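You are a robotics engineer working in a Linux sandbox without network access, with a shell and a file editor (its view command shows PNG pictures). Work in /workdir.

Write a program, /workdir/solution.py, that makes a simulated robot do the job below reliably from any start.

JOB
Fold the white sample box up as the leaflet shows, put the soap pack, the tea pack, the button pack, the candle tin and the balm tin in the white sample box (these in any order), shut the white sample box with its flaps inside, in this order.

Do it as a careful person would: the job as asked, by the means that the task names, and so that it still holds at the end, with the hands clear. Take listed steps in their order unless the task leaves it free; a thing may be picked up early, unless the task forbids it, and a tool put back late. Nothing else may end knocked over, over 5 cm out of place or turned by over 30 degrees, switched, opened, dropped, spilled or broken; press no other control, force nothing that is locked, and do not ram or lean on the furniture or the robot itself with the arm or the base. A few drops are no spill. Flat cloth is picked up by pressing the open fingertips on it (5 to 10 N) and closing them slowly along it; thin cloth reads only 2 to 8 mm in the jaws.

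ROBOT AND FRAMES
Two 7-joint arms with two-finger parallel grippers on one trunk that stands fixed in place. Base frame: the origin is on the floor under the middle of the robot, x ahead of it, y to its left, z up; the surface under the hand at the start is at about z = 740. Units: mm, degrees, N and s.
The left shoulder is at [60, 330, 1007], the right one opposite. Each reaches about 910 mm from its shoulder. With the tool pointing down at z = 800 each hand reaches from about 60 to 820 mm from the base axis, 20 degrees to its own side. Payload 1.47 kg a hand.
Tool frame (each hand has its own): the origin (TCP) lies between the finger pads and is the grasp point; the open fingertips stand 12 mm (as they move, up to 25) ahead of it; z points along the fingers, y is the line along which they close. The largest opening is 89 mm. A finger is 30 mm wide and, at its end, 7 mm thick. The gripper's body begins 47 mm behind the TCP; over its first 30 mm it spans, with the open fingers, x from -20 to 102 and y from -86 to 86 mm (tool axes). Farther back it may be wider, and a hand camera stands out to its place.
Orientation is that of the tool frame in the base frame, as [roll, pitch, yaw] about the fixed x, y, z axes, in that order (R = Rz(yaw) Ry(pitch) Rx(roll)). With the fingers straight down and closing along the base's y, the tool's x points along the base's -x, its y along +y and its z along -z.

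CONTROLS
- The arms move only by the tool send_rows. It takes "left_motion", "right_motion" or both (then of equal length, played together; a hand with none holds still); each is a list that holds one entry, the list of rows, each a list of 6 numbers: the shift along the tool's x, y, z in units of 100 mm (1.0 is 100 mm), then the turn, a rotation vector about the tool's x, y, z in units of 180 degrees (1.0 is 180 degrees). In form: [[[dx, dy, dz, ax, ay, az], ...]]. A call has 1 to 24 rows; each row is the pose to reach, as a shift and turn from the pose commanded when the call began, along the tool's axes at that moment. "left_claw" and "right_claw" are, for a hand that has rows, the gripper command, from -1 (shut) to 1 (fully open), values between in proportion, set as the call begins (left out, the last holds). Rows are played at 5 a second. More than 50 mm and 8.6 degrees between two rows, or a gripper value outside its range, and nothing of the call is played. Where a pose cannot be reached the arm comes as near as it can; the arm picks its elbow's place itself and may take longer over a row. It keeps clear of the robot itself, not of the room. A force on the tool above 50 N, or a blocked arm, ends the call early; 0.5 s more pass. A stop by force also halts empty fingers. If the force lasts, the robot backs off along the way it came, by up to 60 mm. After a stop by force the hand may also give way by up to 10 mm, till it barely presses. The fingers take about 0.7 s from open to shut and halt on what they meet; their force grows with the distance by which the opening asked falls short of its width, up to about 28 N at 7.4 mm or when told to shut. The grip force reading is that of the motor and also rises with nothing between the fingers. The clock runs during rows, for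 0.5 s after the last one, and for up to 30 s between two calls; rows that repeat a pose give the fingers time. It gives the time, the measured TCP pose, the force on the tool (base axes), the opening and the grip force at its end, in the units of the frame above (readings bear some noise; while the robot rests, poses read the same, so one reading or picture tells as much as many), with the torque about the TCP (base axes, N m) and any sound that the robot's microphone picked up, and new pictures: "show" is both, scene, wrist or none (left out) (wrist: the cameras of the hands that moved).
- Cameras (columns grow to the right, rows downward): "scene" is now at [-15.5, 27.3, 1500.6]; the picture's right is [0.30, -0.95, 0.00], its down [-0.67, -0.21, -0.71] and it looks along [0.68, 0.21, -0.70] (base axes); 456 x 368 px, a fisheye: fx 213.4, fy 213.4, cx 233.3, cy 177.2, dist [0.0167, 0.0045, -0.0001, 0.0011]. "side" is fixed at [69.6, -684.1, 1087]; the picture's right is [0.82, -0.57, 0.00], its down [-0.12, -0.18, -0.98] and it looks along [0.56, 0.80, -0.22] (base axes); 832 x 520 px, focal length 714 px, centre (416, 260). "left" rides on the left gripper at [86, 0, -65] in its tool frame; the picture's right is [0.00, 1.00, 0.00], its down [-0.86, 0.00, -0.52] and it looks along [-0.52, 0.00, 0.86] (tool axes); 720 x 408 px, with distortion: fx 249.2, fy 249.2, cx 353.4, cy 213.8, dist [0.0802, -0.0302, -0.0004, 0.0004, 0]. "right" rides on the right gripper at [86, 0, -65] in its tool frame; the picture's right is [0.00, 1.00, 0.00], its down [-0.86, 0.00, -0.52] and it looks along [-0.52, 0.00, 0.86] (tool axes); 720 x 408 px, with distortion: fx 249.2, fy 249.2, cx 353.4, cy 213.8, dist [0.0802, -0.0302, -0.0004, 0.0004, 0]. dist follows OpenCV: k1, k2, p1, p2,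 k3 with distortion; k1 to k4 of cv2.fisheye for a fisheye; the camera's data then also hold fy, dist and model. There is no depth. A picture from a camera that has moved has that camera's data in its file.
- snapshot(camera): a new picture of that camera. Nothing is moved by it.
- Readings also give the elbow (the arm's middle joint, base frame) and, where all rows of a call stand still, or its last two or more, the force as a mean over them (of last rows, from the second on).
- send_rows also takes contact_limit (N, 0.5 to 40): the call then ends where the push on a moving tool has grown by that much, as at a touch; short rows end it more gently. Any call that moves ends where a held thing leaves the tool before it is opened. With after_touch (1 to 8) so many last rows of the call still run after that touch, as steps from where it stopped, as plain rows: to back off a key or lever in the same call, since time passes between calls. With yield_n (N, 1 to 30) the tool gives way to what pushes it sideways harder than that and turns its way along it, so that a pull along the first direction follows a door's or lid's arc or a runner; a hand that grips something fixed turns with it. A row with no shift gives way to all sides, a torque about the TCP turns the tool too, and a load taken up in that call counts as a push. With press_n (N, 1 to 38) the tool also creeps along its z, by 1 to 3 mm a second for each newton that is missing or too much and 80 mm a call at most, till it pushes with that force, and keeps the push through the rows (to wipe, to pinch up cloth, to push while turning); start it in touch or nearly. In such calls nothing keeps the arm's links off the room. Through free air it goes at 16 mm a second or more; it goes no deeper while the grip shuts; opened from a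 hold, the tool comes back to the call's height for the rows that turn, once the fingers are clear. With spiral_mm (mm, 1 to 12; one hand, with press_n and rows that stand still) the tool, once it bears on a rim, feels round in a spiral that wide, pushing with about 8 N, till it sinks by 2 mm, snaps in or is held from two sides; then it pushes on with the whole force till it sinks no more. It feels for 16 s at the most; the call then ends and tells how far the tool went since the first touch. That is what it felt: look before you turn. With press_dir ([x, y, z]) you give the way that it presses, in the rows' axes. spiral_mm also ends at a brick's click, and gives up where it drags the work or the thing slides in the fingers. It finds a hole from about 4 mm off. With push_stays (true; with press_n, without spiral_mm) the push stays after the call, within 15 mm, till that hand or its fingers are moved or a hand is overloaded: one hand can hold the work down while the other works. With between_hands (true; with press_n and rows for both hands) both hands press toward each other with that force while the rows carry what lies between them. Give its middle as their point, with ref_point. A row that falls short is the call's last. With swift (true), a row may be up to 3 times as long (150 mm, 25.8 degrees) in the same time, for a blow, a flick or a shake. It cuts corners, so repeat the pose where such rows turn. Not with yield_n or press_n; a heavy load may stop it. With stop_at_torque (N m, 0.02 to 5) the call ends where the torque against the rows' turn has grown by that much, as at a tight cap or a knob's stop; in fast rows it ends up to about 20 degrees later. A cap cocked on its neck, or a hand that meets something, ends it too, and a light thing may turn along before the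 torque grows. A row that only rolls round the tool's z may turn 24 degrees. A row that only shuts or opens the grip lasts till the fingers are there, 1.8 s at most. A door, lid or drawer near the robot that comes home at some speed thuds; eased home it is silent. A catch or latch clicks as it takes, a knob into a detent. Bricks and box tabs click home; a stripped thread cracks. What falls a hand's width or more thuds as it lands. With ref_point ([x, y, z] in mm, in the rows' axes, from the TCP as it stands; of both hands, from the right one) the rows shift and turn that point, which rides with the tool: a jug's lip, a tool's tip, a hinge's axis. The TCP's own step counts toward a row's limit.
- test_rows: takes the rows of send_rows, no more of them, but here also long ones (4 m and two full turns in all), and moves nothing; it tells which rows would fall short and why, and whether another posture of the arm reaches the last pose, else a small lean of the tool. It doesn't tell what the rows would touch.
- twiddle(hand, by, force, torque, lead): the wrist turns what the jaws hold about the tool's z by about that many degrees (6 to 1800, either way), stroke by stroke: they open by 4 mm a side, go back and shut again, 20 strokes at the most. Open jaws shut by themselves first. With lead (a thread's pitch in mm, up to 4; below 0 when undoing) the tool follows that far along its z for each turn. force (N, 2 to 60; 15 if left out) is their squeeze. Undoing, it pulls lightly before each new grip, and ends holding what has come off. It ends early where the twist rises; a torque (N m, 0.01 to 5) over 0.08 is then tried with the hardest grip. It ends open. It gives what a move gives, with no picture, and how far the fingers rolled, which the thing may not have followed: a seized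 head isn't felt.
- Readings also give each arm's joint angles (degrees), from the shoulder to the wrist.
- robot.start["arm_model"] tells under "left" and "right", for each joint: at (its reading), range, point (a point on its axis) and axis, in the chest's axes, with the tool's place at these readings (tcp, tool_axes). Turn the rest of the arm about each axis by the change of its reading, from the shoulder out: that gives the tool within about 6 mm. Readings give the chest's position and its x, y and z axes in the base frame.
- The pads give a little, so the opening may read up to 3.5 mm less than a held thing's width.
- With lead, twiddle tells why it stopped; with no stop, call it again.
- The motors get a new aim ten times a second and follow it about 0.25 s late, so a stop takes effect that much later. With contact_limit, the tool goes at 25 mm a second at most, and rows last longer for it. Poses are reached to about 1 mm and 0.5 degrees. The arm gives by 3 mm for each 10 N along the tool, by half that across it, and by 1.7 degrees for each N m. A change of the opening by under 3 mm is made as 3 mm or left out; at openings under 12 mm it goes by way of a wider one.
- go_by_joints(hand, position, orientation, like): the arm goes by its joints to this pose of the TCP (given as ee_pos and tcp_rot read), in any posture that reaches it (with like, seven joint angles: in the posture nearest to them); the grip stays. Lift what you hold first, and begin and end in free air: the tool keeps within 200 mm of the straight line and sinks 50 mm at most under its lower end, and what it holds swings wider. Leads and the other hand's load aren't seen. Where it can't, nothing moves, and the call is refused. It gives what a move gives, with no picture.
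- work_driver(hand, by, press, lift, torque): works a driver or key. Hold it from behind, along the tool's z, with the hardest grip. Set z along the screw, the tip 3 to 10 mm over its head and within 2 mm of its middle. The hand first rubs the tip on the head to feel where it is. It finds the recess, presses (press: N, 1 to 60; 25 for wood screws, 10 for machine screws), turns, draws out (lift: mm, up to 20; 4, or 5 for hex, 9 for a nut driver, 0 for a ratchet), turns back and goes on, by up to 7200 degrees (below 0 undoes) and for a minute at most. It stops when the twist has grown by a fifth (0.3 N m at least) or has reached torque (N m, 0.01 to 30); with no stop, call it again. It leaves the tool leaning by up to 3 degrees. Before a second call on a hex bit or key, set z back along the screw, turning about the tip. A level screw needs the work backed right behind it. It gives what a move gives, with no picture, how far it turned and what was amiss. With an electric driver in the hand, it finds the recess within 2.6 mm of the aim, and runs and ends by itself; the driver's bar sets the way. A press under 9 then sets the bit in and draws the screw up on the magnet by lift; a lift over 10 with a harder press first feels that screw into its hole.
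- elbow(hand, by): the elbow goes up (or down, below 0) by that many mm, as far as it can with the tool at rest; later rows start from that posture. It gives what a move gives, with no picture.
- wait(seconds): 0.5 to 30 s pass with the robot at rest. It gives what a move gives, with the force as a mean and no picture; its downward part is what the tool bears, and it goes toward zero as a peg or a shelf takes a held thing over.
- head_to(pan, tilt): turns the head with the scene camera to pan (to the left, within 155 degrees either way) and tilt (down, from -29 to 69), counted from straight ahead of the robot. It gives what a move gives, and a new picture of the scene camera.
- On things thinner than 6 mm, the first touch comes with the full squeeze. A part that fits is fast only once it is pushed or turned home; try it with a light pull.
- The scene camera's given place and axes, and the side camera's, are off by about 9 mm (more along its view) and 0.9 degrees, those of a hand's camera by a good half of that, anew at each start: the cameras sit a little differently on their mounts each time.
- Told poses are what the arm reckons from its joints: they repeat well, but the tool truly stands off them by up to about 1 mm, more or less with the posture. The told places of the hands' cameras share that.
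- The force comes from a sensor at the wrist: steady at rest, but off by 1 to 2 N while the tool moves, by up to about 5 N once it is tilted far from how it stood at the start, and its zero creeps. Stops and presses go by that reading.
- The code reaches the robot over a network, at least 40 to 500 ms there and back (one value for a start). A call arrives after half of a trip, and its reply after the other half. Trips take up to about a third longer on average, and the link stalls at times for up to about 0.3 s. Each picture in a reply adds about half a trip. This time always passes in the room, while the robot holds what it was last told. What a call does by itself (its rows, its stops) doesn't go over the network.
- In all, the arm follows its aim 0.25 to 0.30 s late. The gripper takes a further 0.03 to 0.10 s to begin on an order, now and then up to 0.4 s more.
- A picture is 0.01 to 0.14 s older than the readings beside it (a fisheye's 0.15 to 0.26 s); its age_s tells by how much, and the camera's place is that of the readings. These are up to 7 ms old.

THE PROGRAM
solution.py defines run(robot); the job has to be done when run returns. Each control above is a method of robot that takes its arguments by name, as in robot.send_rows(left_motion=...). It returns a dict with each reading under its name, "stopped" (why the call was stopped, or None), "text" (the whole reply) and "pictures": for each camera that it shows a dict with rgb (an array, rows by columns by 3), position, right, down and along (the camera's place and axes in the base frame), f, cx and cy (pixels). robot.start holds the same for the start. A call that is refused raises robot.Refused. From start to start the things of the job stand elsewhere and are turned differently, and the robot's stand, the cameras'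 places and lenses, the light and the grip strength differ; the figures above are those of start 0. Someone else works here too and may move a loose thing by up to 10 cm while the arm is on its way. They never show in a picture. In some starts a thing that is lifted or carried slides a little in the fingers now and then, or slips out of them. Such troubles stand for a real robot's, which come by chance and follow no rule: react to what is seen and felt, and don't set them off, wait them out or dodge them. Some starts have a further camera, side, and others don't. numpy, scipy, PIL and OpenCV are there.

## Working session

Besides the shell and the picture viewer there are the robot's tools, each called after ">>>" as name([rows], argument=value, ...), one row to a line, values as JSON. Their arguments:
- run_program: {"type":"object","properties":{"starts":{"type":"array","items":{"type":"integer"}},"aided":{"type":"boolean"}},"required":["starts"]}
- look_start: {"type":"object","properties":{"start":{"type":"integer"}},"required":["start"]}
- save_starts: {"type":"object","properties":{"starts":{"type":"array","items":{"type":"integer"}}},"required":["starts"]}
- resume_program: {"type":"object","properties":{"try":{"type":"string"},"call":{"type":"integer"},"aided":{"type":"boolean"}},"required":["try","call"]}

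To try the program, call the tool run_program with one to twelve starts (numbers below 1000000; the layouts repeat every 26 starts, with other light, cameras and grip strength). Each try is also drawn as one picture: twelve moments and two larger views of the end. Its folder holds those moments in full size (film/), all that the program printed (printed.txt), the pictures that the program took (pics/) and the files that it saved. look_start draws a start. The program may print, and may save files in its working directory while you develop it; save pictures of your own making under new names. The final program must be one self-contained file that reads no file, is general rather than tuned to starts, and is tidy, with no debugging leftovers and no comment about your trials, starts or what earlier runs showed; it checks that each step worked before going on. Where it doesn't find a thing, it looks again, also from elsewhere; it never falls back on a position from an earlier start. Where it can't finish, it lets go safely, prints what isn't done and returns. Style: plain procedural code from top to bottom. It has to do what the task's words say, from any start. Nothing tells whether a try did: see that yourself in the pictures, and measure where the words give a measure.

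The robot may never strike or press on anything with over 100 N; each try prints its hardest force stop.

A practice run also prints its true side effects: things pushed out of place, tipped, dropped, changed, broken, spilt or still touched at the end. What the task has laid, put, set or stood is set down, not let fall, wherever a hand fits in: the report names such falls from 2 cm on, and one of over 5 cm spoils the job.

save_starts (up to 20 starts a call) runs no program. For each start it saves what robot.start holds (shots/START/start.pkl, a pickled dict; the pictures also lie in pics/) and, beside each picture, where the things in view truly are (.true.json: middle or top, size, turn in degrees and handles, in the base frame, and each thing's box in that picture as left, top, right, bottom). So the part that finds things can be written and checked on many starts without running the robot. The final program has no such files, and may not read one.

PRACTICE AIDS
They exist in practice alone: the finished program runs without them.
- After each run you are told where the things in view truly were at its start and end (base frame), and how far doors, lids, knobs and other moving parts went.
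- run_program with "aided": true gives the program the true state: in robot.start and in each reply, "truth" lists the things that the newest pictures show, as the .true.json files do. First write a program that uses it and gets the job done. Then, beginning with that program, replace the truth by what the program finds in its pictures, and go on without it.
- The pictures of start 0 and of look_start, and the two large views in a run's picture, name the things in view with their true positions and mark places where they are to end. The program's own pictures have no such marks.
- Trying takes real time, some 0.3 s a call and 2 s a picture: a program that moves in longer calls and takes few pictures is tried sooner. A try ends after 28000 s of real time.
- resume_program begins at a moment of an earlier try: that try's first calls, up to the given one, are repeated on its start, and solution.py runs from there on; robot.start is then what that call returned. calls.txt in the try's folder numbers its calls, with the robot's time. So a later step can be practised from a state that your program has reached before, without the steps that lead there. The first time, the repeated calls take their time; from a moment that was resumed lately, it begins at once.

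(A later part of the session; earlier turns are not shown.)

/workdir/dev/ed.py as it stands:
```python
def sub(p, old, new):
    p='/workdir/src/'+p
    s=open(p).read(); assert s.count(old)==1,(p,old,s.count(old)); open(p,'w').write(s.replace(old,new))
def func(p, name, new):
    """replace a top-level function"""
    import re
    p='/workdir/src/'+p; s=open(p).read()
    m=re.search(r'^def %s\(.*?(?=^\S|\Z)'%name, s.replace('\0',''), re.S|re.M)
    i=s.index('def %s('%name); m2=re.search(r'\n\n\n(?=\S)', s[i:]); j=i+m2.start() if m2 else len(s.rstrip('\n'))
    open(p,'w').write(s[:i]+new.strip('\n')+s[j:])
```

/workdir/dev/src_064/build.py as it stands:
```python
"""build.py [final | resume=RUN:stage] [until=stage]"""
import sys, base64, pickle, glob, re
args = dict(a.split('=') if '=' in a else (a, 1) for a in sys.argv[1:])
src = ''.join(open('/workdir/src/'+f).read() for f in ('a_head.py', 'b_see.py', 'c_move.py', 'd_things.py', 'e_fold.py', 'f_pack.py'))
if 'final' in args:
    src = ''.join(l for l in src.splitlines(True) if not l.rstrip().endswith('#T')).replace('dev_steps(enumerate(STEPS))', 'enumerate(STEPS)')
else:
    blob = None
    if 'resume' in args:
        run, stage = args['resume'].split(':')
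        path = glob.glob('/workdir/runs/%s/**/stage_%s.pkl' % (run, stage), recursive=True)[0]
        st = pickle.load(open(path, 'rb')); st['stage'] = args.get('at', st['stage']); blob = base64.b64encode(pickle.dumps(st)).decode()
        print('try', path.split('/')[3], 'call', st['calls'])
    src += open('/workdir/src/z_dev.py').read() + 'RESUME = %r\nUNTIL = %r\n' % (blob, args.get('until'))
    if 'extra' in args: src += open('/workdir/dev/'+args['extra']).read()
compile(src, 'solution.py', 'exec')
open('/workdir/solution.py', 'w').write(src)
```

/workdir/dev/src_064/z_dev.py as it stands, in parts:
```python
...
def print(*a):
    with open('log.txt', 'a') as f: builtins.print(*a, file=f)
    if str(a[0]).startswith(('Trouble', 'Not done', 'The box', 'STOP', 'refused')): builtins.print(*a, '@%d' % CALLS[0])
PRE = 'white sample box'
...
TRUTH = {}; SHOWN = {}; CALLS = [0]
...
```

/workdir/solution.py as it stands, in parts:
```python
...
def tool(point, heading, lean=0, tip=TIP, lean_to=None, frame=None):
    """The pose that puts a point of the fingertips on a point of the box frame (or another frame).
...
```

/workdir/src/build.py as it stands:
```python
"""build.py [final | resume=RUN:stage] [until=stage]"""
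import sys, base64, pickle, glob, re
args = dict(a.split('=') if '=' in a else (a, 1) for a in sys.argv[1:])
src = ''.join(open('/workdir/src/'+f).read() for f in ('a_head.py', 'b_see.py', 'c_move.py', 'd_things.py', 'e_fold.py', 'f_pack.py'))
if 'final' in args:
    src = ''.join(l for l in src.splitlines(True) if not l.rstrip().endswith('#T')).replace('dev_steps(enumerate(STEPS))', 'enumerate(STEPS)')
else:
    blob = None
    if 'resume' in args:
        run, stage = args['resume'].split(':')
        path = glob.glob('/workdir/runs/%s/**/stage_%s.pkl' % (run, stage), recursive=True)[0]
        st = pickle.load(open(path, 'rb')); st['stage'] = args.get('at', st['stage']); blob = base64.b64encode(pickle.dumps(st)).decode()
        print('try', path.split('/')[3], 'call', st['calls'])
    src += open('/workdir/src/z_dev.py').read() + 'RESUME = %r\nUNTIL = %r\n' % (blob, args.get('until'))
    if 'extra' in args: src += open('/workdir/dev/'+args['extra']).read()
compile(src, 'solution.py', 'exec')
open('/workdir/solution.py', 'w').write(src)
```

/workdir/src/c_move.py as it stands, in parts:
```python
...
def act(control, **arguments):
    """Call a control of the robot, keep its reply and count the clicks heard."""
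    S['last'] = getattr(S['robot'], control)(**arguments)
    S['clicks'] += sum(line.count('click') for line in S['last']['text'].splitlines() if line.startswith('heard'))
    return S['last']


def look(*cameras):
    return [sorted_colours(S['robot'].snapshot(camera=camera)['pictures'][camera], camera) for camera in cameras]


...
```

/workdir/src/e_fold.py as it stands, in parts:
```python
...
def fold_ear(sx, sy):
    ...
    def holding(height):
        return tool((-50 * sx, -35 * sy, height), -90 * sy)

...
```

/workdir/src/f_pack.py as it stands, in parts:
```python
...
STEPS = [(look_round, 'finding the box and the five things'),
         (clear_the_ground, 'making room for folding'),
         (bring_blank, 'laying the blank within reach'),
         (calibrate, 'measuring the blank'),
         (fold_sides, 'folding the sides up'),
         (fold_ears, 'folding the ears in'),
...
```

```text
truly, at the end (base frame, mm): white sample box middle [468.0, -142.0, 741.0], turned -1.0 degrees; soap pack middle [411.0, -163.0, 752.0], turned 88.0 degrees; white sample box inside top [468.0, -140.0, 743.0], turned -1.0 degrees; tea pack middle [519.0, -165.0, 752.0], turned 88.0 degrees; button pack middle [463.0, -165.0, 751.0], turned 179.0 degrees; candle tin middle [433.0, -105.0, 752.0], turned -144.0 degrees; balm tin middle [499.0, -107.0, 752.0], turned 106.0 degrees; white sample box wall top middle [467.0, -215.0, 795.0], turned to 88.7 degrees (shut 90.0, open 0.0); white sample box right front ear middle [524.0, -216.0, 768.0], turned to 89.6 degrees (shut 90.0, open 0.0); white sample box lid flap middle [467.0, -207.0, 776.0], turned to 88.4 degrees (shut 90.0, open 0.0); white sample box front wall middle [467.0, -219.0, 768.0], turned to 89.5 degrees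 (shut 90.0, open 0.0); white sample box inner wall middle [467.0, -212.0, 769.0], turned to 90.5 degrees (shut 90.0, open 0.0); white sample box lid middle [468.0, -135.0, 796.0], turned to 91.2 degrees (shut 90.0, open 0.0); white sample box left front ear middle [409.0, -214.0, 768.0], turned to 89.6 degrees (shut 90.0, open 0.0); white sample box right lid wing middle [550.0, -140.0, 776.0], turned to 90.5 degrees (shut 90.0, open 0.0); white sample box right side middle [554.0, -143.0, 768.0], turned to 89.5 degrees (shut 90.0, open 0.0)
truly, parts that move: white sample box back wall turns from 90 (shut) to 0 (open) degrees: -0 at the start, -0.2 to 90.5 on the way, 87.5 at the end; white sample box right back ear turns from 90 (shut) to 0 (open) degrees: 0 at the start, -23.6 to 152.7 on the way, 90 at the end; white sample box lid turns from 90 (shut) to 0 (open) degrees: 0 at the start, -0.3 to 91.9 on the way, 91.2 at the end; white sample box right side turns from 90 (shut) to 0 (open) degrees: -0 at the start, -0 to 144.8 on the way, 89.5 at the end; white sample box right lid wing turns from 90 (shut) to 0 (open) degrees: 0 at the start, 0 to 152.2 on the way, 90.5 at the end; white sample box left back ear turns from 90 (shut) to 0 (open) degrees: 0 at the start, -33.7 to 153.8 on the way, 90 at the end; white sample box left side turns from 90 (shut) to 0 (open) degrees: -0 at the start, -0 to 148.2 on the way, 89.2 at the end; white sample box left lid wing turns from 90 (shut) to 0 (open) degrees: 0 at the start, 0 to 147.3 on the way, 88 at the end
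The box is folded, packed and shut. @550

start 32: the program ran to its end; ended at 957 s after 519 calls; force stops 0; side effects: none; picture: runs/068_start32/film.png
truly, at the start (base frame, mm): white sample box middle [603.0, 156.0, 741.0], turned -3.0 degrees; soap pack middle [458.0, -56.0, 749.0], turned -125.0 degrees; white sample box inside top [603.0, 157.0, 743.0], turned -3.0 degrees; tea pack middle [448.0, -176.0, 749.0], turned 64.0 degrees; button pack middle [740.0, -81.0, 748.0], turned -57.0 degrees; candle tin middle [592.0, -233.0, 749.0], turned 3.0 degrees; balm tin middle [584.0, -97.0, 749.0], turned -87.0 degrees; white sample box left side middle [490.0, 163.0, 741.0], turned to -0.0 degrees (shut 90.0, open 0.0); white sample box left back ear middle [497.0, 265.0, 741.0], turned to 0.0 degrees (shut 90.0, open 0.0); white sample box back wall middle [610.0, 259.0, 741.0], turned to -0.0 degrees (shut 90.0, open 0.0); white sample box left front ear middle [484.0, 60.0, 741.0], turned to -0.0 degrees (shut 90.0, open 0.0); white sample box left lid wing middle [514.0, 366.0, 741.0], turned to 0.0 degrees (shut 90.0, open 0.0); white sample box front wall middle [597.0, 53.0, 741.0], turned to -0.0 degrees (shut 90.0, open 0.0); white sample box lid middle [616.0, 357.0, 741.0], turned to 0.0 degrees (shut 90.0, open 0.0); white sample box wall top middle [595.0, 23.0, 741.0], turned to -0.0 degrees (shut 90.0, open 0.0); white sample box right side middle [716.0, 149.0, 741.0], turned to -0.0 degrees (shut 90.0, open 0.0)
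truly, at the end (base frame, mm): white sample box middle [472.0, -139.0, 741.0], turned 1.0 degrees; soap pack middle [418.0, -162.0, 752.0], turned 91.0 degrees; white sample box inside top [472.0, -137.0, 743.0], turned 1.0 degrees; tea pack middle [526.0, -159.0, 752.0], turned -89.0 degrees; button pack middle [470.0, -160.0, 751.0], turned 1.0 degrees; candle tin middle [439.0, -103.0, 752.0], turned 0.0 degrees; balm tin middle [504.0, -101.0, 752.0], turned -124.0 degrees; white sample box wall top middle [473.0, -212.0, 795.0], turned to 89.1 degrees (shut 90.0, open 0.0); white sample box lid flap middle [473.0, -204.0, 777.0], turned to 88.8 degrees (shut 90.0, open 0.0); white sample box right front ear middle [531.0, -211.0, 768.0], turned to 89.6 degrees (shut 90.0, open 0.0); white sample box front wall middle [473.0, -215.0, 768.0], turned to 89.5 degrees (shut 90.0, open 0.0); white sample box inner wall middle [473.0, -208.0, 768.0], turned to 90.1 degrees (shut 90.0, open 0.0); white sample box lid middle [472.0, -131.0, 797.0], turned to 90.6 degrees (shut 90.0, open 0.0); white sample box left front ear middle [416.0, -213.0, 768.0], turned to 89.6 degrees (shut 90.0, open 0.0); white sample box right lid wing middle [554.0, -134.0, 777.0], turned to 90.0 degrees (shut 90.0, open 0.0); white sample box right side middle [559.0, -138.0, 768.0], turned to 89.5 degrees (shut 90.0, open 0.0)
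truly, parts that move: white sample box left side turns from 90 (shut) to 0 (open) degrees: -0 at the start, -0 to 147 on the way, 89.5 at the end; white sample box left back ear turns from 90 (shut) to 0 (open) degrees: 0 at the start, -28.5 to 153 on the way, 90 at the end; white sample box back wall turns from 90 (shut) to 0 (open) degrees: -0 at the start, -0.2 to 90.5 on the way, 87.5 at the end; white sample box left front ear turns from 90 (shut) to 0 (open) degrees: -0 at the start, -28.5 to 143.5 on the way, 89.6 at the end; white sample box left lid wing turns from 90 (shut) to 0 (open) degrees: 0 at the start, 0 to 148.1 on the way, 88 at the end; white sample box front wall turns from 90 (shut) to 0 (open) degrees: -0 at the start, -0.1 to 89.9 on the way, 89.5 at the end; white sample box lid turns from 90 (shut) to 0 (open) degrees: 0 at the start, -0.3 to 91.7 on the way, 90.6 at the end; white sample box wall top turns from 90 (shut) to 0 (open) degrees: -0 at the start, -0 to 96.1 on the way, 89.1 at the end
The box is folded, packed and shut. @519

start 33: the program ran to its end; ended at 998 s after 518 calls; force stops 0; side effects: none; picture: runs/068_start33/film.png
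truly, at the start (base frame, mm): white sample box middle [595.0, 222.0, 741.0], turned 11.0 degrees; soap pack middle [522.0, -216.0, 749.0], turned -23.0 degrees; white sample box inside top [595.0, 224.0, 743.0], turned 11.0 degrees; tea pack middle [744.0, -138.0, 749.0], turned 117.0 degrees; button pack middle [601.0, -28.0, 748.0], turned -116.0 degrees; candle tin middle [718.0, -13.0, 749.0], turned -86.0 degrees; balm tin middle [634.0, -198.0, 749.0], turned -6.0 degrees; white sample box left side middle [484.0, 200.0, 741.0], turned to -0.0 degrees (shut 90.0, open 0.0); white sample box left back ear middle [464.0, 301.0, 741.0], turned to 0.0 degrees (shut 90.0, open 0.0); white sample box left front ear middle [504.0, 100.0, 741.0], turned to -0.0 degrees (shut 90.0, open 0.0); white sample box back wall middle [575.0, 323.0, 741.0], turned to -0.0 degrees (shut 90.0, open 0.0); white sample box front wall middle [615.0, 121.0, 741.0], turned to -0.0 degrees (shut 90.0, open 0.0); white sample box left lid wing middle [455.0, 403.0, 741.0], turned to 0.0 degrees (shut 90.0, open 0.0); white sample box wall top middle [621.0, 91.0, 741.0], turned to -0.0 degrees (shut 90.0, open 0.0); white sample box inner wall middle [627.0, 63.0, 741.0], turned to -0.0 degrees (shut 90.0, open 0.0); white sample box lid middle [556.0, 420.0, 741.0], turned to 0.0 degrees (shut 90.0, open 0.0)
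truly, at the end (base frame, mm): white sample box middle [470.0, -138.0, 741.0], turned 1.0 degrees; soap pack middle [413.0, -163.0, 752.0], turned -90.0 degrees; white sample box inside top [470.0, -136.0, 743.0], turned 1.0 degrees; tea pack middle [522.0, -161.0, 752.0], turned 90.0 degrees; button pack middle [465.0, -162.0, 751.0], turned -180.0 degrees; candle tin middle [435.0, -102.0, 752.0], turned -126.0 degrees; balm tin middle [501.0, -101.0, 752.0], turned -19.0 degrees; white sample box wall top middle [471.0, -212.0, 795.0], turned to 89.2 degrees (shut 90.0, open 0.0); white sample box lid flap middle [471.0, -203.0, 777.0], turned to 88.8 degrees (shut 90.0, open 0.0); white sample box right front ear middle [528.0, -211.0, 768.0], turned to 89.6 degrees (shut 90.0, open 0.0); white sample box front wall middle [471.0, -215.0, 768.0], turned to 89.5 degrees (shut 90.0, open 0.0); white sample box inner wall middle [471.0, -208.0, 768.0], turned to 90.0 degrees (shut 90.0, open 0.0); white sample box lid middle [470.0, -131.0, 797.0], turned to 90.6 degrees (shut 90.0, open 0.0); white sample box left front ear middle [413.0, -212.0, 768.0], turned to 89.6 degrees (shut 90.0, open 0.0); white sample box right lid wing middle [552.0, -134.0, 777.0], turned to 90.7 degrees (shut 90.0, open 0.0); white sample box right side middle [557.0, -137.0, 768.0], turned to 89.5 degrees (shut 90.0, open 0.0)
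truly, parts that move: white sample box left side turns from 90 (shut) to 0 (open) degrees: -0 at the start, -0 to 147.7 on the way, 89.5 at the end; white sample box left back ear turns from 90 (shut) to 0 (open) degrees: 0 at the start, -31.5 to 154.6 on the way, 89.8 at the end; white sample box left front ear turns from 90 (shut) to 0 (open) degrees: -0 at the start, -31.6 to 151.4 on the way, 89.6 at the end; white sample box back wall turns from 90 (shut) to 0 (open) degrees: -0 at the start, -0.2 to 90.5 on the way, 87.5 at the end; white sample box front wall turns from 90 (shut) to 0 (open) degrees: -0 at the start, -0.1 to 90 on the way, 89.5 at the end; white sample box left lid wing turns from 90 (shut) to 0 (open) degrees: 0 at the start, 0 to 148.6 on the way, 88.3 at the end; white sample box wall top turns from 90 (shut) to 0 (open) degrees: -0 at the start, -0 to 95.8 on the way, 89.2 at the end; white sample box inner wall turns from 90 (shut) to 0 (open) degrees: -0 at the start, -0 to 108.6 on the way, 90 at the end
STOP @267 stopped in row 3 (right hand): the held thing left the tool; the commanded pose is now the measured one @267
The box is folded, packed and shut. @518

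start 34: the program ran to its end; ended at 1016 s after 563 calls; force stops 0; side effects: none; picture: runs/068_start34/film.png
truly, at the start (base frame, mm): white sample box middle [548.0, 175.0, 741.0], turned 103.0 degrees; soap pack middle [593.0, -64.0, 749.0], turned 115.0 degrees; white sample box inside top [546.0, 175.0, 743.0], turned 103.0 degrees; tea pack middle [664.0, -14.0, 749.0], turned 91.0 degrees; button pack middle [688.0, -111.0, 748.0], turned 172.0 degrees; candle tin middle [647.0, -259.0, 749.0], turned -101.0 degrees; balm tin middle [572.0, -194.0, 749.0], turned 14.0 degrees; white sample box back wall middle [448.0, 151.0, 741.0], turned to -0.0 degrees (shut 90.0, open 0.0); white sample box lid middle [352.0, 128.0, 741.0], turned to 0.0 degrees (shut 90.0, open 0.0); white sample box left back ear middle [475.0, 41.0, 741.0], turned to 0.0 degrees (shut 90.0, open 0.0); white sample box left lid wing middle [373.0, 28.0, 741.0], turned to 0.0 degrees (shut 90.0, open 0.0); white sample box right back ear middle [422.0, 261.0, 741.0], turned to 0.0 degrees (shut 90.0, open 0.0); white sample box left side middle [575.0, 65.0, 741.0], turned to -0.0 degrees (shut 90.0, open 0.0); white sample box right lid wing middle [325.0, 227.0, 741.0], turned to 0.0 degrees (shut 90.0, open 0.0); white sample box right side middle [522.0, 285.0, 741.0], turned to -0.0 degrees (shut 90.0, open 0.0); white sample box lid flap middle [262.0, 106.0, 741.0], turned to 0.0 degrees (shut 90.0, open 0.0)
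truly, at the end (base frame, mm): white sample box middle [469.0, -135.0, 741.0], turned 0.0 degrees; soap pack middle [413.0, -159.0, 752.0], turned 90.0 degrees; white sample box inside top [469.0, -134.0, 743.0], turned 0.0 degrees; tea pack middle [522.0, -158.0, 752.0], turned 90.0 degrees; button pack middle [465.0, -158.0, 751.0], turned -180.0 degrees; candle tin middle [434.0, -100.0, 752.0], turned -99.0 degrees; balm tin middle [500.0, -98.0, 752.0], turned -10.0 degrees; white sample box wall top middle [469.0, -209.0, 795.0], turned to 89.1 degrees (shut 90.0, open 0.0); white sample box right front ear middle [527.0, -208.0, 768.0], turned to 89.6 degrees (shut 90.0, open 0.0); white sample box lid flap middle [469.0, -201.0, 773.0], turned to 87.6 degrees (shut 90.0, open 0.0); white sample box front wall middle [469.0, -212.0, 768.0], turned to 89.5 degrees (shut 90.0, open 0.0); white sample box inner wall middle [469.0, -205.0, 768.0], turned to 90.1 degrees (shut 90.0, open 0.0); white sample box lid middle [469.0, -128.0, 795.0], turned to 92.0 degrees (shut 90.0, open 0.0); white sample box left front ear middle [412.0, -209.0, 768.0], turned to 89.6 degrees (shut 90.0, open 0.0); white sample box right lid wing middle [551.0, -131.0, 775.0], turned to 88.8 degrees (shut 90.0, open 0.0); white sample box right side middle [556.0, -135.0, 768.0], turned to 89.6 degrees (shut 90.0, open 0.0)
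truly, parts that move: white sample box back wall turns from 90 (shut) to 0 (open) degrees: -0 at the start, -0.2 to 90.5 on the way, 87.6 at the end; white sample box lid turns from 90 (shut) to 0 (open) degrees: 0 at the start, -0.5 to 92.6 on the way, 92 at the end; white sample box left back ear turns from 90 (shut) to 0 (open) degrees: 0 at the start, -31.6 to 153.2 on the way, 89.7 at the end; white sample box left lid wing turns from 90 (shut) to 0 (open) degrees: 0 at the start, 0 to 147.1 on the way, 88 at the end; white sample box right back ear turns from 90 (shut) to 0 (open) degrees: 0 at the start, -24.4 to 151.9 on the way, 90.6 at the end; white sample box left side turns from 90 (shut) to 0 (open) degrees: -0 at the start, -0 to 147.7 on the way, 89.5 at the end; white sample box right lid wing turns from 90 (shut) to 0 (open) degrees: 0 at the start, 0 to 149.3 on the way, 88.8 at the end; white sample box right side turns from 90 (shut) to 0 (open) degrees: -0 at the start, -0 to 145 on the way, 89.6 at the end
The box is folded, packed and shut. @563

start 35: the program ran to its end; ended at 1150 s after 518 calls; force stops 0; side effects: none; picture: runs/068_start35/film.png
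truly, at the start (base frame, mm): white sample box middle [518.0, 163.0, 741.0], turned 64.0 degrees; soap pack middle [719.0, -222.0, 749.0], turned 110.0 degrees; white sample box inside top [516.0, 163.0, 743.0], turned 64.0 degrees; tea pack middle [461.0, -155.0, 749.0], turned 119.0 degrees; button pack middle [798.0, -128.0, 748.0], turned 56.0 degrees; candle tin middle [672.0, -131.0, 749.0], turned -166.0 degrees; balm tin middle [550.0, -227.0, 749.0], turned 48.0 degrees; white sample box back wall middle [425.0, 208.0, 741.0], turned to -0.0 degrees (shut 90.0, open 0.0); white sample box left back ear middle [376.0, 106.0, 741.0], turned to 0.0 degrees (shut 90.0, open 0.0); white sample box lid middle [337.0, 250.0, 741.0], turned to 0.0 degrees (shut 90.0, open 0.0); white sample box right back ear middle [475.0, 309.0, 741.0], turned to 0.0 degrees (shut 90.0, open 0.0); white sample box left side middle [468.0, 61.0, 741.0], turned to -0.0 degrees (shut 90.0, open 0.0); white sample box left lid wing middle [289.0, 160.0, 741.0], turned to 0.0 degrees (shut 90.0, open 0.0); white sample box right lid wing middle [378.0, 344.0, 741.0], turned to 0.0 degrees (shut 90.0, open 0.0); white sample box right side middle [567.0, 264.0, 741.0], turned to -0.0 degrees (shut 90.0, open 0.0); white sample box lid flap middle [253.0, 291.0, 741.0], turned to 0.0 degrees (shut 90.0, open 0.0)
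truly, at the end (base frame, mm): white sample box middle [468.0, -138.0, 741.0], turned 0.0 degrees; soap pack middle [414.0, -161.0, 752.0], turned 91.0 degrees; white sample box inside top [468.0, -136.0, 743.0], turned 0.0 degrees; tea pack middle [523.0, -160.0, 752.0], turned 91.0 degrees; button pack middle [465.0, -160.0, 751.0], turned 1.0 degrees; candle tin middle [433.0, -102.0, 752.0], turned 172.0 degrees; balm tin middle [499.0, -101.0, 752.0], turned 32.0 degrees; white sample box wall top middle [469.0, -211.0, 795.0], turned to 89.2 degrees (shut 90.0, open 0.0); white sample box right front ear middle [526.0, -211.0, 768.0], turned to 89.6 degrees (shut 90.0, open 0.0); white sample box lid flap middle [469.0, -203.0, 775.0], turned to 88.1 degrees (shut 90.0, open 0.0); white sample box front wall middle [469.0, -214.0, 768.0], turned to 89.5 degrees (shut 90.0, open 0.0); white sample box inner wall middle [469.0, -207.0, 768.0], turned to 90.0 degrees (shut 90.0, open 0.0); white sample box lid middle [468.0, -130.0, 796.0], turned to 91.6 degrees (shut 90.0, open 0.0); white sample box left front ear middle [412.0, -212.0, 768.0], turned to 89.6 degrees (shut 90.0, open 0.0); white sample box right lid wing middle [550.0, -133.0, 775.0], turned to 90.9 degrees (shut 90.0, open 0.0); white sample box right side middle [555.0, -137.0, 768.0], turned to 89.5 degrees (shut 90.0, open 0.0)
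truly, parts that move: white sample box back wall turns from 90 (shut) to 0 (open) degrees: -0 at the start, -0.2 to 90.5 on the way, 87.5 at the end; white sample box left back ear turns from 90 (shut) to 0 (open) degrees: 0 at the start, -27.9 to 153.5 on the way, 90.1 at the end; white sample box lid turns from 90 (shut) to 0 (open) degrees: 0 at the start, -0.3 to 91.9 on the way, 91.6 at the end; white sample box right back ear turns from 90 (shut) to 0 (open) degrees: 0 at the start, -25.6 to 151.2 on the way, 90 at the end; white sample box left side turns from 90 (shut) to 0 (open) degrees: -0 at the start, -0 to 146.7 on the way, 89.2 at the end; white sample box left lid wing turns from 90 (shut) to 0 (open) degrees: 0 at the start, 0 to 149.2 on the way, 88.4 at the end; white sample box right lid wing turns from 90 (shut) to 0 (open) degrees: 0 at the start, 0 to 152.5 on the way, 90.9 at the end; white sample box right side turns from 90 (shut) to 0 (open) degrees: -0 at the start, -0 to 145.5 on the way, 89.5 at the end
STOP @268 stopped in row 3 (right hand): the held thing left the tool; the commanded pose is now the measured one @268
The box is folded, packed and shut. @518
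```

```bash
cd /workdir/runs; for d in 068_*; do echo "$d caught=$(grep -c caught $d/log.txt) lifted=$(grep -c '  lifted [lr] ' $d/log.txt) ear=$(grep -c '  ear' $d/log.txt) pinched=$(grep -c pinched $d/log.txt) pressed=$(grep -c pressed $d/log.txt) held=$(grep -c '^held' $d/log.txt) lost=$(grep -c '^lost' $d/log.txt) reach=$(grep -c 'out of reach' $d/log.txt) $(grep -h '  edge' $d/log.txt | sed -E 's/ l \[[^]]*\] F\[[^]]*\]//')"; done; grep -h "seen ('side'" 068_start26/log.txt;  sed -n '/== shut/,$p' 068_start27/log.txt | cut -c1-170; cd ../src; cat > ../dev/x_hold.py <<'EOF'

_shut = shut
def shut():
    _shut()
    for i in range(4):
        act('wait', seconds=30); look(L, R)
        print([round(TRUTH[PRE+' '+k]['now'], 2) for k in ('lid', 'back wall', 'lid flap') if PRE+' '+k in TRUTH])
STEPS[-1] = (shut, 'x')
EOF
python3 build.py resume=068_start27:shut extra=x_hold.py
```

```text
068_start26 caught=1 lifted=6 ear=4 pinched=1 pressed=1 held=10 lost=0 reach=0   edge r [   1.1 -164.    52.4] F[-1. -6.  7.] WT=51 IW=18
068_start27 caught=1 lifted=6 ear=4 pinched=1 pressed=1 held=9 lost=2 reach=0   edge r [  -0.7 -161.8   50.8] F[-0. -3.  2.] FW=5 WT=51 IW=15
068_start28 caught=1 lifted=6 ear=4 pinched=1 pressed=1 held=11 lost=0 reach=0   edge r [  -0.3 -160.6   51.2] F[-1. -3.  2.] FW=5 WT=52 IW=14
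068_start29 caught=1 lifted=6 ear=4 pinched=1 pressed=1 held=10 lost=0 reach=0   edge r [   0.3 -164.4   51.7] F[ 1. -4.  2.] WT=51 IW=17
068_start30 caught=1 lifted=6 ear=4 pinched=1 pressed=1 held=10 lost=0 reach=0   edge r [   0.6 -167.1   52.1] F[-1. -6.  6.] WT=49 IW=16
068_start31 caught=1 lifted=6 ear=4 pinched=1 pressed=1 held=10 lost=0 reach=1   edge r [   0.1 -161.9   51.9] F[-0. -5.  6.] WT=51 IW=20
068_start32 caught=1 lifted=6 ear=4 pinched=1 pressed=1 held=11 lost=0 reach=1   edge r [   0.  -164.1   52.2] F[-1. -5.  4.] WT=54 IW=16
068_start33 caught=1 lifted=6 ear=4 pinched=1 pressed=1 held=10 lost=0 reach=0   edge r [   0.7 -162.3   52.2] F[-1. -4.  4.] WT=53 IW=16
068_start34 caught=1 lifted=6 ear=4 pinched=1 pressed=1 held=10 lost=2 reach=0   edge r [   0.6 -163.9   51.6] F[-1. -5.  6.] WT=53 IW=16
068_start35 caught=1 lifted=6 ear=4 pinched=1 pressed=1 held=10 lost=0 reach=0   edge r [   1.1 -164.    52.1] F[ 0. -4.  5.] WT=53 IW=15
  seen ('side', 1) [     0.  -4971. -14599.]
  seen ('side', 1) [     0.  -5038. -14838.]
  seen ('side', -1) [     0.  -4993. -14520.]
  seen ('side', -1) [     0.  -8914. -10970.]
  seen ('side', 1) [     0.  -8786. -10872.]
== shut @482 t=908 cpu 20
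  lid 52 l [ -0.4  32.6 102.4] F[-1.  1.  2.] r [ -0.  -80.4  54. ] F[-1. -0.  8.] LID=52
  lid 65 l [ 0.3 24.  87.2] F[0. 1. 1.] r [  -0.1 -113.    79.6] F[-0.  0.  0.] BW=90 LID=65
gap 124 @495
  pushed l [ 0.3 24.3 87.7] F[-0.  2.  2.] r [ -0.1 -73.9  79.5] F[-0. -1.  0.] FL=106
gap 123 @497
  lid 75 l [ 1.  19.1 75.6] F[1. 1. 2.] r [  0.1 -77.5  65.2] F[-0. -1.  0.] LID=74
gap 124 @499
  down l [ 0.5 16.1 54. ] F[-0.  1.  3.] RB=90 LID=92 FL=88
  seen lid [     0.  -2182. -11036. -25529. -41901.]
box [ 466.3 -135.9    0.3] 2.00 err [-1.7  0.1  0.3] BW=87 LID=89 FL=90 @512
== end @512 t=981 cpu 21
The box is folded, packed and shut.
try 068_start27 call 482
```

>>> resume_program(try="068_start27", call=482, aided=true)

```text
start 27: the program ran to its end; ended at 1109 s after 42 calls; force stops 0; side effects: none; picture: runs/069_start27/film.png
truly, at the start (base frame, mm): white sample box middle [481.0, 86.0, 741.0], turned 37.0 degrees; soap pack middle [500.0, -311.0, 749.0], turned 89.0 degrees; white sample box inside top [480.0, 87.0, 743.0], turned 37.0 degrees; tea pack middle [569.0, -201.0, 749.0], turned 1.0 degrees; button pack middle [488.0, -161.0, 748.0], turned 42.0 degrees; candle tin middle [693.0, -176.0, 749.0], turned -100.0 degrees; balm tin middle [339.0, -158.0, 749.0], turned -31.0 degrees; white sample box left back ear middle [329.0, 99.0, 741.0], turned to 0.0 degrees (shut 90.0, open 0.0); white sample box left side middle [391.0, 18.0, 741.0], turned to -0.0 degrees (shut 90.0, open 0.0); white sample box back wall middle [418.0, 168.0, 741.0], turned to -0.0 degrees (shut 90.0, open 0.0); white sample box left lid wing middle [276.0, 187.0, 741.0], turned to 0.0 degrees (shut 90.0, open 0.0); white sample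 box lid middle [359.0, 246.0, 741.0], turned to 0.0 degrees (shut 90.0, open 0.0); white sample box left front ear middle [453.0, -64.0, 741.0], turned to -0.0 degrees (shut 90.0, open 0.0); white sample box front wall middle [544.0, 4.0, 741.0], turned to -0.0 degrees (shut 90.0, open 0.0); white sample box right back ear middle [509.0, 236.0, 741.0], turned to 0.0 degrees (shut 90.0, open 0.0); white sample box right side middle [571.0, 155.0, 741.0], turned to -0.0 degrees (shut 90.0, open 0.0)
truly, at the end (base frame, mm): white sample box middle [467.0, -138.0, 741.0], turned 0.0 degrees; soap pack middle [411.0, -161.0, 752.0], turned 90.0 degrees; white sample box inside top [467.0, -136.0, 743.0], turned 0.0 degrees; tea pack middle [521.0, -159.0, 752.0], turned -90.0 degrees; button pack middle [465.0, -160.0, 751.0], turned 0.0 degrees; candle tin middle [434.0, -102.0, 752.0], turned -121.0 degrees; balm tin middle [500.0, -100.0, 752.0], turned -63.0 degrees; white sample box wall top middle [468.0, -211.0, 795.0], turned to 88.9 degrees (shut 90.0, open 0.0); white sample box lid flap middle [468.0, -203.0, 777.0], turned to 88.9 degrees (shut 90.0, open 0.0); white sample box right front ear middle [525.0, -211.0, 768.0], turned to 89.6 degrees (shut 90.0, open 0.0); white sample box front wall middle [468.0, -215.0, 768.0], turned to 89.5 degrees (shut 90.0, open 0.0); white sample box inner wall middle [468.0, -207.0, 768.0], turned to 90.3 degrees (shut 90.0, open 0.0); white sample box lid middle [467.0, -130.0, 797.0], turned to 90.5 degrees (shut 90.0, open 0.0); white sample box left front ear middle [410.0, -211.0, 768.0], turned to 89.6 degrees (shut 90.0, open 0.0); white sample box right lid wing middle [550.0, -134.0, 777.0], turned to 88.1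 degrees (shut 90.0, open 0.0); white sample box right side middle [554.0, -137.0, 768.0], turned to 89.5 degrees (shut 90.0, open 0.0)
truly, parts that move: white sample box left back ear turns from 90 (shut) to 0 (open) degrees: 0 at the start, -33 to 152.8 on the way, 90 at the end; white sample box left side turns from 90 (shut) to 0 (open) degrees: -0 at the start, -0 to 148 on the way, 89.5 at the end; white sample box back wall turns from 90 (shut) to 0 (open) degrees: -0 at the start, -0.2 to 90.5 on the way, 87.5 at the end; white sample box left lid wing turns from 90 (shut) to 0 (open) degrees: 0 at the start, 0 to 149.1 on the way, 88.6 at the end; white sample box lid turns from 90 (shut) to 0 (open) degrees: 0 at the start, -0.4 to 91.9 on the way, 90.5 at the end; white sample box left front ear turns from 90 (shut) to 0 (open) degrees: -0 at the start, -33 to 151.5 on the way, 89.6 at the end; white sample box front wall turns from 90 (shut) to 0 (open) degrees: -0 at the start, -0 to 89.9 on the way, 89.5 at the end; white sample box right back ear turns from 90 (shut) to 0 (open) degrees: 0 at the start, -22.3 to 151.3 on the way, 90 at the end
The box is folded, packed and shut. @524
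```

```bash
cd /workdir/runs; cut -c1-170 069_start27/log.txt; grep -h "out of reach" 068_*/log.txt | cut -c1-250; for d in 06[0248]_*; do grep -h "  down" $d/log.txt | cut -c1-60; done | sort | awk '{printf "%s | ", $0}' | sed 's/  down l //g'
```

```text
== shut @482 t=909 cpu 1
  lid 52 l [ -0.5  33.  102.2] F[0. 1. 1.] r [  0.3 -80.5  53.9] F[0. 0. 7.] LF=90 RF=90 FW=90 WT=89 IW=90 LID=51 LW=89 RW=88 FL=84
  lid 65 l [-0.2 23.3 87. ] F[1. 1. 1.] r [   0.1 -114.2   79.5] F[0. 0. 0.] BW=90 LID=64
gap 123 @495
  pushed l [-0.3 23.7 87.5] F[0. 2. 2.] r [ -0.3 -73.   79.3] F[ 0. -2.  0.] FL=110
gap 123 @497
  lid 75 l [-0.1 18.7 75.9] F[-1.  2.  3.] r [ -0.8 -76.5  64.9] F[ 0. -1. -1.] LID=74 FL=112
gap 122 @499
  down l [-0.1 16.  53.9] F[-1.  1.  3.] LB=90 RB=90 LID=92 FL=88
  seen lid [     0.  -1787. -10828. -25120. -41597.]
box [ 466.3 -135.9    0.3] 2.00 err [-0.7  2.1  0.3] RS=90 BW=88 LID=90 @512
[90.5, 87.5, 88.9]
[90.5, 87.5, 88.9]
[90.5, 87.5, 88.9]
[90.5, 87.5, 88.9]
== end @524 t=1108 cpu 2
The box is folded, packed and shut.
miss @231 right 3.0 0.1 [-110.  -22.  150.  126.   19.   36.  122.] ['right hand out of reach, approached as far as the arm can: row 18 (row 18: the arm would meet the other arm; short by 3.0 mm and 0.0 degrees)']
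miss @213 right 6.9 0.2 [-111.  -24.  151.  124.   19.   37.  122.] ['right hand out of reach, approached as far as the arm can: row 18 (row 18: the arm would meet the other arm; short by 7.0 mm and 0.0 degrees)']
[ 0.  16.6 54.5] F[-0. -1.  4.] LID=91 FL=89 | [ 0.  16.6 54.6] F[-1.  1.  4.] LID=92 FL=88 | [ 0.1 15.6 55.1] F[-0.  1.  4.] LB=90 WT=90 LID=90  | [ 0.1 16.1 54.7] F[-1. -0.  3.] RB=90 LID=90 FL=90 | [ 0.1 16.3 54.2] F[-1.  0.  4.] LB=91 RB=91 LID=91  | [ 0.1 16.4 54. ] F[-1. -0.  3.] RB=91 LID=92 FL=88 | [ 0.2 16.3 53.9] F[-0.  0.  3.] RB=90 LID=92 FL=88 | [ 0.2 16.4 54.1] F[-0.  0.  3.] LID=91 FL=89 | [ 0.4 15.8 54. ] F[0. 2. 4.] LID=92 FL=89 | [ 0.5 15.5 55.4] F[-2.  1.  3.] RB=90 LID=90 FL=90 | [ 0.5 16.1 54. ] F[-0.  1.  3.] RB=90 LID=92 FL=88 | [ 0.5 16.4 54.8] F[-0.  2.  4.] RB=90 LID=91 FL=90 | [ 0.5 16.5 54.5] F[-1.  0.  4.] RB=90 LID=92 FL=88 | [ 0.5 16.6 54. ] F[-0. -1.  3.] LID=92 FL=88 | [ 0.5 16.9 54.7] F[-0.  1.  3.] RB=90 LID=91 FL=89 | [ 0.5 17.2 54.7] F[-2.  0.  4.] LID=91 FL=89 | [ 0.6 16.7 54.3] F[-0. -0.  2.] LID=91 FL=89 | [ 0.8 16.6 54.6] F[-1.  1.  4.] RB=90 LID=92 FL=88 | [ 0.8 17.2 54.6] F[-2.  0.  4.] LB=90 LID=91 FL=90 | [ 0.9 16.2 55. ] F[-1.  0.  4.] LID=90 FL=90 | [ 1.  16.1 55.4] F[-1.  1.  4.] LID=90 FL=90 | [ 1.1 16.  55.2] F[-1. -0.  4.] LID=91 FL=90 | [ 1.1 16.2 54. ] F[-1.  1.  3.] RB=90 LID=92 FL=88 | [-0.1 16.  54.7] F[-1.  1.  4.] LID=91 FL=89 | [-0.1 16.2 54.8] F[-1.  1.  4.] LID=91 FL=89 | [-0.1 16.8 54.2] F[-0.  1.  3.] RB=90 LID=91 FL=90 | [-0.2 16.2 54.6] F[-1.  1.  4.] LID=91 FL=89 | [-0.3 15.1 54.2] F[-0.  0.  3.] LB=90 LID=91 FL=90 | [-0.4 15.9 54.3] F[-0.  1.  4.] RB=90 LID=92 FL=89 | [-0.4 16.2 55.9] F[-0.  1.  4.] LID=90 FL=90 | [-0.5 15.1 54.2] F[-0. -0.  5.] RB=90 LID=90 FL=90 | [-1.1 15.6 55.2] F[-2.  0.  3.]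 LID=90 FL=90 | 
```

```bash
cd /workdir/src; python3 - <<'EOF'
import sys; sys.path.insert(0,'/workdir/dev')
from ed import *
sub('e_fold.py', "tool((-50 * sx, -35 * sy, height), -90 * sy)", "tool((-56 * sx, -40 * sy, height), -90 * sy)")
EOF
python3 build.py final; grep -n -i -E "truth|trace|#T|dev_|open\(|pickle" ../solution.py; md5sum ../solution.py
```

```text
261b6de3857715e136af4262ff3e19cf  ../solution.py
```

>>> run_program(starts=[36,37,38,39,40,41,42,43,44,45])

```text
start 36: the program ran to its end; ended at 1124 s after 499 calls; force stops 0; side effects: none; picture: runs/070_start36/film.png
truly, at the start (base frame, mm): white sample box middle [627.0, 169.0, 741.0], turned 2.0 degrees; soap pack middle [575.0, -106.0, 749.0], turned -172.0 degrees; white sample box inside top [627.0, 170.0, 743.0], turned 2.0 degrees; tea pack middle [785.0, -136.0, 749.0], turned 125.0 degrees; button pack middle [669.0, -118.0, 748.0], turned 119.0 degrees; candle tin middle [871.0, -163.0, 749.0], turned -139.0 degrees; balm tin middle [611.0, -195.0, 749.0], turned 92.0 degrees; white sample box left side middle [514.0, 164.0, 741.0], turned to -0.0 degrees (shut 90.0, open 0.0); white sample box left front ear middle [519.0, 62.0, 741.0], turned to -0.0 degrees (shut 90.0, open 0.0); white sample box left back ear middle [511.0, 267.0, 741.0], turned to 0.0 degrees (shut 90.0, open 0.0); white sample box front wall middle [632.0, 65.0, 741.0], turned to -0.0 degrees (shut 90.0, open 0.0); white sample box back wall middle [623.0, 272.0, 741.0], turned to -0.0 degrees (shut 90.0, open 0.0); white sample box left lid wing middle [517.0, 369.0, 741.0], turned to 0.0 degrees (shut 90.0, open 0.0); white sample box wall top middle [633.0, 36.0, 741.0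], turned to -0.0 degrees (shut 90.0, open 0.0); white sample box inner wall middle [634.0, 6.0, 741.0], turned to -0.0 degrees (shut 90.0, open 0.0); white sample box lid middle [620.0, 370.0, 741.0], turned to 0.0 degrees (shut 90.0, open 0.0)
truly, at the end (base frame, mm): white sample box middle [467.0, -138.0, 741.0], turned 0.0 degrees; soap pack middle [413.0, -162.0, 752.0], turned 89.0 degrees; white sample box inside top [467.0, -137.0, 743.0], turned 0.0 degrees; tea pack middle [521.0, -164.0, 752.0], turned 90.0 degrees; button pack middle [464.0, -162.0, 751.0], turned 180.0 degrees; candle tin middle [434.0, -102.0, 752.0], turned -152.0 degrees; balm tin middle [500.0, -102.0, 752.0], turned 74.0 degrees; white sample box wall top middle [467.0, -212.0, 795.0], turned to 89.0 degrees (shut 90.0, open 0.0); white sample box lid flap middle [467.0, -204.0, 777.0], turned to 88.9 degrees (shut 90.0, open 0.0); white sample box right front ear middle [524.0, -212.0, 768.0], turned to 89.6 degrees (shut 90.0, open 0.0); white sample box front wall middle [467.0, -215.0, 768.0], turned to 89.5 degrees (shut 90.0, open 0.0); white sample box inner wall middle [467.0, -208.0, 768.0], turned to 90.2 degrees (shut 90.0, open 0.0); white sample box lid middle [467.0, -131.0, 797.0], turned to 90.6 degrees (shut 90.0, open 0.0); white sample box left front ear middle [409.0, -211.0, 768.0], turned to 89.6 degrees (shut 90.0, open 0.0); white sample box right lid wing middle [549.0, -136.0, 777.0], turned to 89.8 degrees (shut 90.0, open 0.0); white sample box right side middle [554.0, -139.0, 768.0], turned to 89.5 degrees (shut 90.0, open 0.0)
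truly, parts that move: white sample box left side turns from 90 (shut) to 0 (open) degrees: -0 at the start, -0 to 147.4 on the way, 89.3 at the end; white sample box left front ear turns from 90 (shut) to 0 (open) degrees: -0 at the start, -30.5 to 151.4 on the way, 89.6 at the end; white sample box left back ear turns from 90 (shut) to 0 (open) degrees: 0 at the start, -30.4 to 154.3 on the way, 90 at the end; white sample box front wall turns from 90 (shut) to 0 (open) degrees: -0 at the start, -0 to 89.9 on the way, 89.5 at the end; white sample box back wall turns from 90 (shut) to 0 (open) degrees: -0 at the start, -0.2 to 90.5 on the way, 87.5 at the end; white sample box left lid wing turns from 90 (shut) to 0 (open) degrees: 0 at the start, 0 to 147.8 on the way, 88.1 at the end; white sample box wall top turns from 90 (shut) to 0 (open) degrees: -0 at the start, -0 to 96.9 on the way, 89 at the end; white sample box inner wall turns from 90 (shut) to 0 (open) degrees: -0 at the start, -0 to 109 on the way, 90.2 at the end
The box is folded, packed and shut.

start 37: the program ran to its end; ended at 966 s after 504 calls; force stops 0; side effects: none; picture: runs/070_start37/film.png
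truly, at the start (base frame, mm): white sample box middle [520.0, 192.0, 741.0], turned 68.0 degrees; soap pack middle [701.0, -16.0, 749.0], turned 176.0 degrees; white sample box inside top [519.0, 192.0, 743.0], turned 68.0 degrees; tea pack middle [396.0, -119.0, 749.0], turned 26.0 degrees; button pack middle [701.0, -120.0, 748.0], turned -9.0 degrees; candle tin middle [546.0, -59.0, 749.0], turned 73.0 degrees; balm tin middle [475.0, -40.0, 749.0], turned 104.0 degrees; white sample box left back ear middle [382.0, 126.0, 741.0], turned to 0.0 degrees (shut 90.0, open 0.0); white sample box back wall middle [425.0, 231.0, 741.0], turned to -0.0 degrees (shut 90.0, open 0.0); white sample box left side middle [477.0, 87.0, 741.0], turned to -0.0 degrees (shut 90.0, open 0.0); white sample box left lid wing middle [292.0, 175.0, 741.0], turned to 0.0 degrees (shut 90.0, open 0.0); white sample box lid middle [334.0, 268.0, 741.0], turned to 0.0 degrees (shut 90.0, open 0.0); white sample box right back ear middle [468.0, 335.0, 741.0], turned to 0.0 degrees (shut 90.0, open 0.0); white sample box left front ear middle [572.0, 48.0, 741.0], turned to -0.0 degrees (shut 90.0, open 0.0); white sample box front wall middle [616.0, 152.0, 741.0], turned to -0.0 degrees (shut 90.0, open 0.0); white sample box right side middle [563.0, 296.0, 741.0], turned to -0.0 degrees (shut 90.0, open 0.0)
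truly, at the end (base frame, mm): white sample box middle [469.0, -137.0, 741.0], turned 0.0 degrees; soap pack middle [415.0, -160.0, 752.0], turned 90.0 degrees; white sample box inside top [469.0, -135.0, 743.0], turned 0.0 degrees; tea pack middle [523.0, -159.0, 752.0], turned -90.0 degrees; button pack middle [467.0, -160.0, 751.0], turned 0.0 degrees; candle tin middle [435.0, -102.0, 752.0], turned 42.0 degrees; balm tin middle [500.0, -100.0, 752.0], turned 69.0 degrees; white sample box wall top middle [469.0, -210.0, 795.0], turned to 89.3 degrees (shut 90.0, open 0.0); white sample box lid flap middle [469.0, -202.0, 779.0], turned to 89.4 degrees (shut 90.0, open 0.0); white sample box right front ear middle [526.0, -210.0, 768.0], turned to 89.6 degrees (shut 90.0, open 0.0); white sample box front wall middle [469.0, -214.0, 768.0], turned to 89.5 degrees (shut 90.0, open 0.0); white sample box inner wall middle [469.0, -206.0, 768.0], turned to 89.9 degrees (shut 90.0, open 0.0); white sample box lid middle [469.0, -129.0, 798.0], turned to 89.9 degrees (shut 90.0, open 0.0); white sample box left front ear middle [411.0, -210.0, 768.0], turned to 89.6 degrees (shut 90.0, open 0.0); white sample box right lid wing middle [551.0, -134.0, 778.0], turned to 89.9 degrees (shut 90.0, open 0.0); white sample box right side middle [555.0, -137.0, 768.0], turned to 89.5 degrees (shut 90.0, open 0.0)
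truly, parts that move: white sample box left back ear turns from 90 (shut) to 0 (open) degrees: 0 at the start, -27.9 to 151.3 on the way, 90 at the end; white sample box back wall turns from 90 (shut) to 0 (open) degrees: -0 at the start, -0.2 to 90.5 on the way, 87.4 at the end; white sample box left side turns from 90 (shut) to 0 (open) degrees: -0 at the start, -0 to 146.8 on the way, 89.2 at the end; white sample box left lid wing turns from 90 (shut) to 0 (open) degrees: 0 at the start, 0 to 149 on the way, 88.5 at the end; white sample box lid turns from 90 (shut) to 0 (open) degrees: 0 at the start, -0.3 to 91.9 on the way, 89.9 at the end; white sample box right back ear turns from 90 (shut) to 0 (open) degrees: 0 at the start, -25.4 to 152 on the way, 90 at the end; white sample box left front ear turns from 90 (shut) to 0 (open) degrees: -0 at the start, -27.9 to 151.4 on the way, 89.6 at the end; white sample box front wall turns from 90 (shut) to 0 (open) degrees: -0 at the start, -0 to 90 on the way, 89.5 at the end
The box is folded, packed and shut.

start 38: the program ran to its end; ended at 1026 s after 528 calls; force stops 0; side effects: none; picture: runs/070_start38/film.png
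truly, at the start (base frame, mm): white sample box middle [534.0, 253.0, 741.0], turned 178.0 degrees; soap pack middle [481.0, -228.0, 749.0], turned -32.0 degrees; white sample box inside top [534.0, 252.0, 743.0], turned 178.0 degrees; tea pack middle [437.0, -138.0, 749.0], turned -43.0 degrees; button pack middle [608.0, -148.0, 748.0], turned -73.0 degrees; candle tin middle [691.0, -184.0, 749.0], turned 137.0 degrees; balm tin middle [751.0, -89.0, 749.0], turned -25.0 degrees; white sample box back wall middle [530.0, 150.0, 741.0], turned to -0.0 degrees (shut 90.0, open 0.0); white sample box right back ear middle [417.0, 156.0, 741.0], turned to 0.0 degrees (shut 90.0, open 0.0); white sample box lid middle [526.0, 52.0, 741.0], turned to 0.0 degrees (shut 90.0, open 0.0); white sample box right lid wing middle [423.0, 53.0, 741.0], turned to 0.0 degrees (shut 90.0, open 0.0); white sample box right side middle [421.0, 258.0, 741.0], turned to -0.0 degrees (shut 90.0, open 0.0); white sample box left back ear middle [643.0, 146.0, 741.0], turned to 0.0 degrees (shut 90.0, open 0.0); white sample box left lid wing middle [628.0, 45.0, 741.0], turned to 0.0 degrees (shut 90.0, open 0.0); white sample box lid flap middle [522.0, -41.0, 741.0], turned to 0.0 degrees (shut 90.0, open 0.0); white sample box left side middle [647.0, 249.0, 741.0], turned to -0.0 degrees (shut 90.0, open 0.0)
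truly, at the end (base frame, mm): white sample box middle [460.0, -130.0, 741.0], turned 1.0 degrees; soap pack middle [404.0, -156.0, 752.0], turned -90.0 degrees; white sample box inside top [460.0, -128.0, 743.0], turned 1.0 degrees; tea pack middle [514.0, -151.0, 752.0], turned -90.0 degrees; button pack middle [457.0, -153.0, 751.0], turned -180.0 degrees; candle tin middle [426.0, -95.0, 752.0], turned 125.0 degrees; balm tin middle [491.0, -93.0, 752.0], turned -43.0 degrees; white sample box wall top middle [461.0, -203.0, 795.0], turned to 89.1 degrees (shut 90.0, open 0.0); white sample box lid flap middle [461.0, -195.0, 779.0], turned to 89.3 degrees (shut 90.0, open 0.0); white sample box right front ear middle [518.0, -203.0, 768.0], turned to 89.6 degrees (shut 90.0, open 0.0); white sample box front wall middle [461.0, -207.0, 768.0], turned to 89.5 degrees (shut 90.0, open 0.0); white sample box inner wall middle [461.0, -200.0, 768.0], turned to 90.1 degrees (shut 90.0, open 0.0); white sample box lid middle [460.0, -122.0, 798.0], turned to 90.0 degrees (shut 90.0, open 0.0); white sample box left front ear middle [403.0, -204.0, 768.0], turned to 89.6 degrees (shut 90.0, open 0.0); white sample box right lid wing middle [542.0, -126.0, 778.0], turned to 89.2 degrees (shut 90.0, open 0.0); white sample box right side middle [547.0, -129.0, 768.0], turned to 89.5 degrees (shut 90.0, open 0.0)
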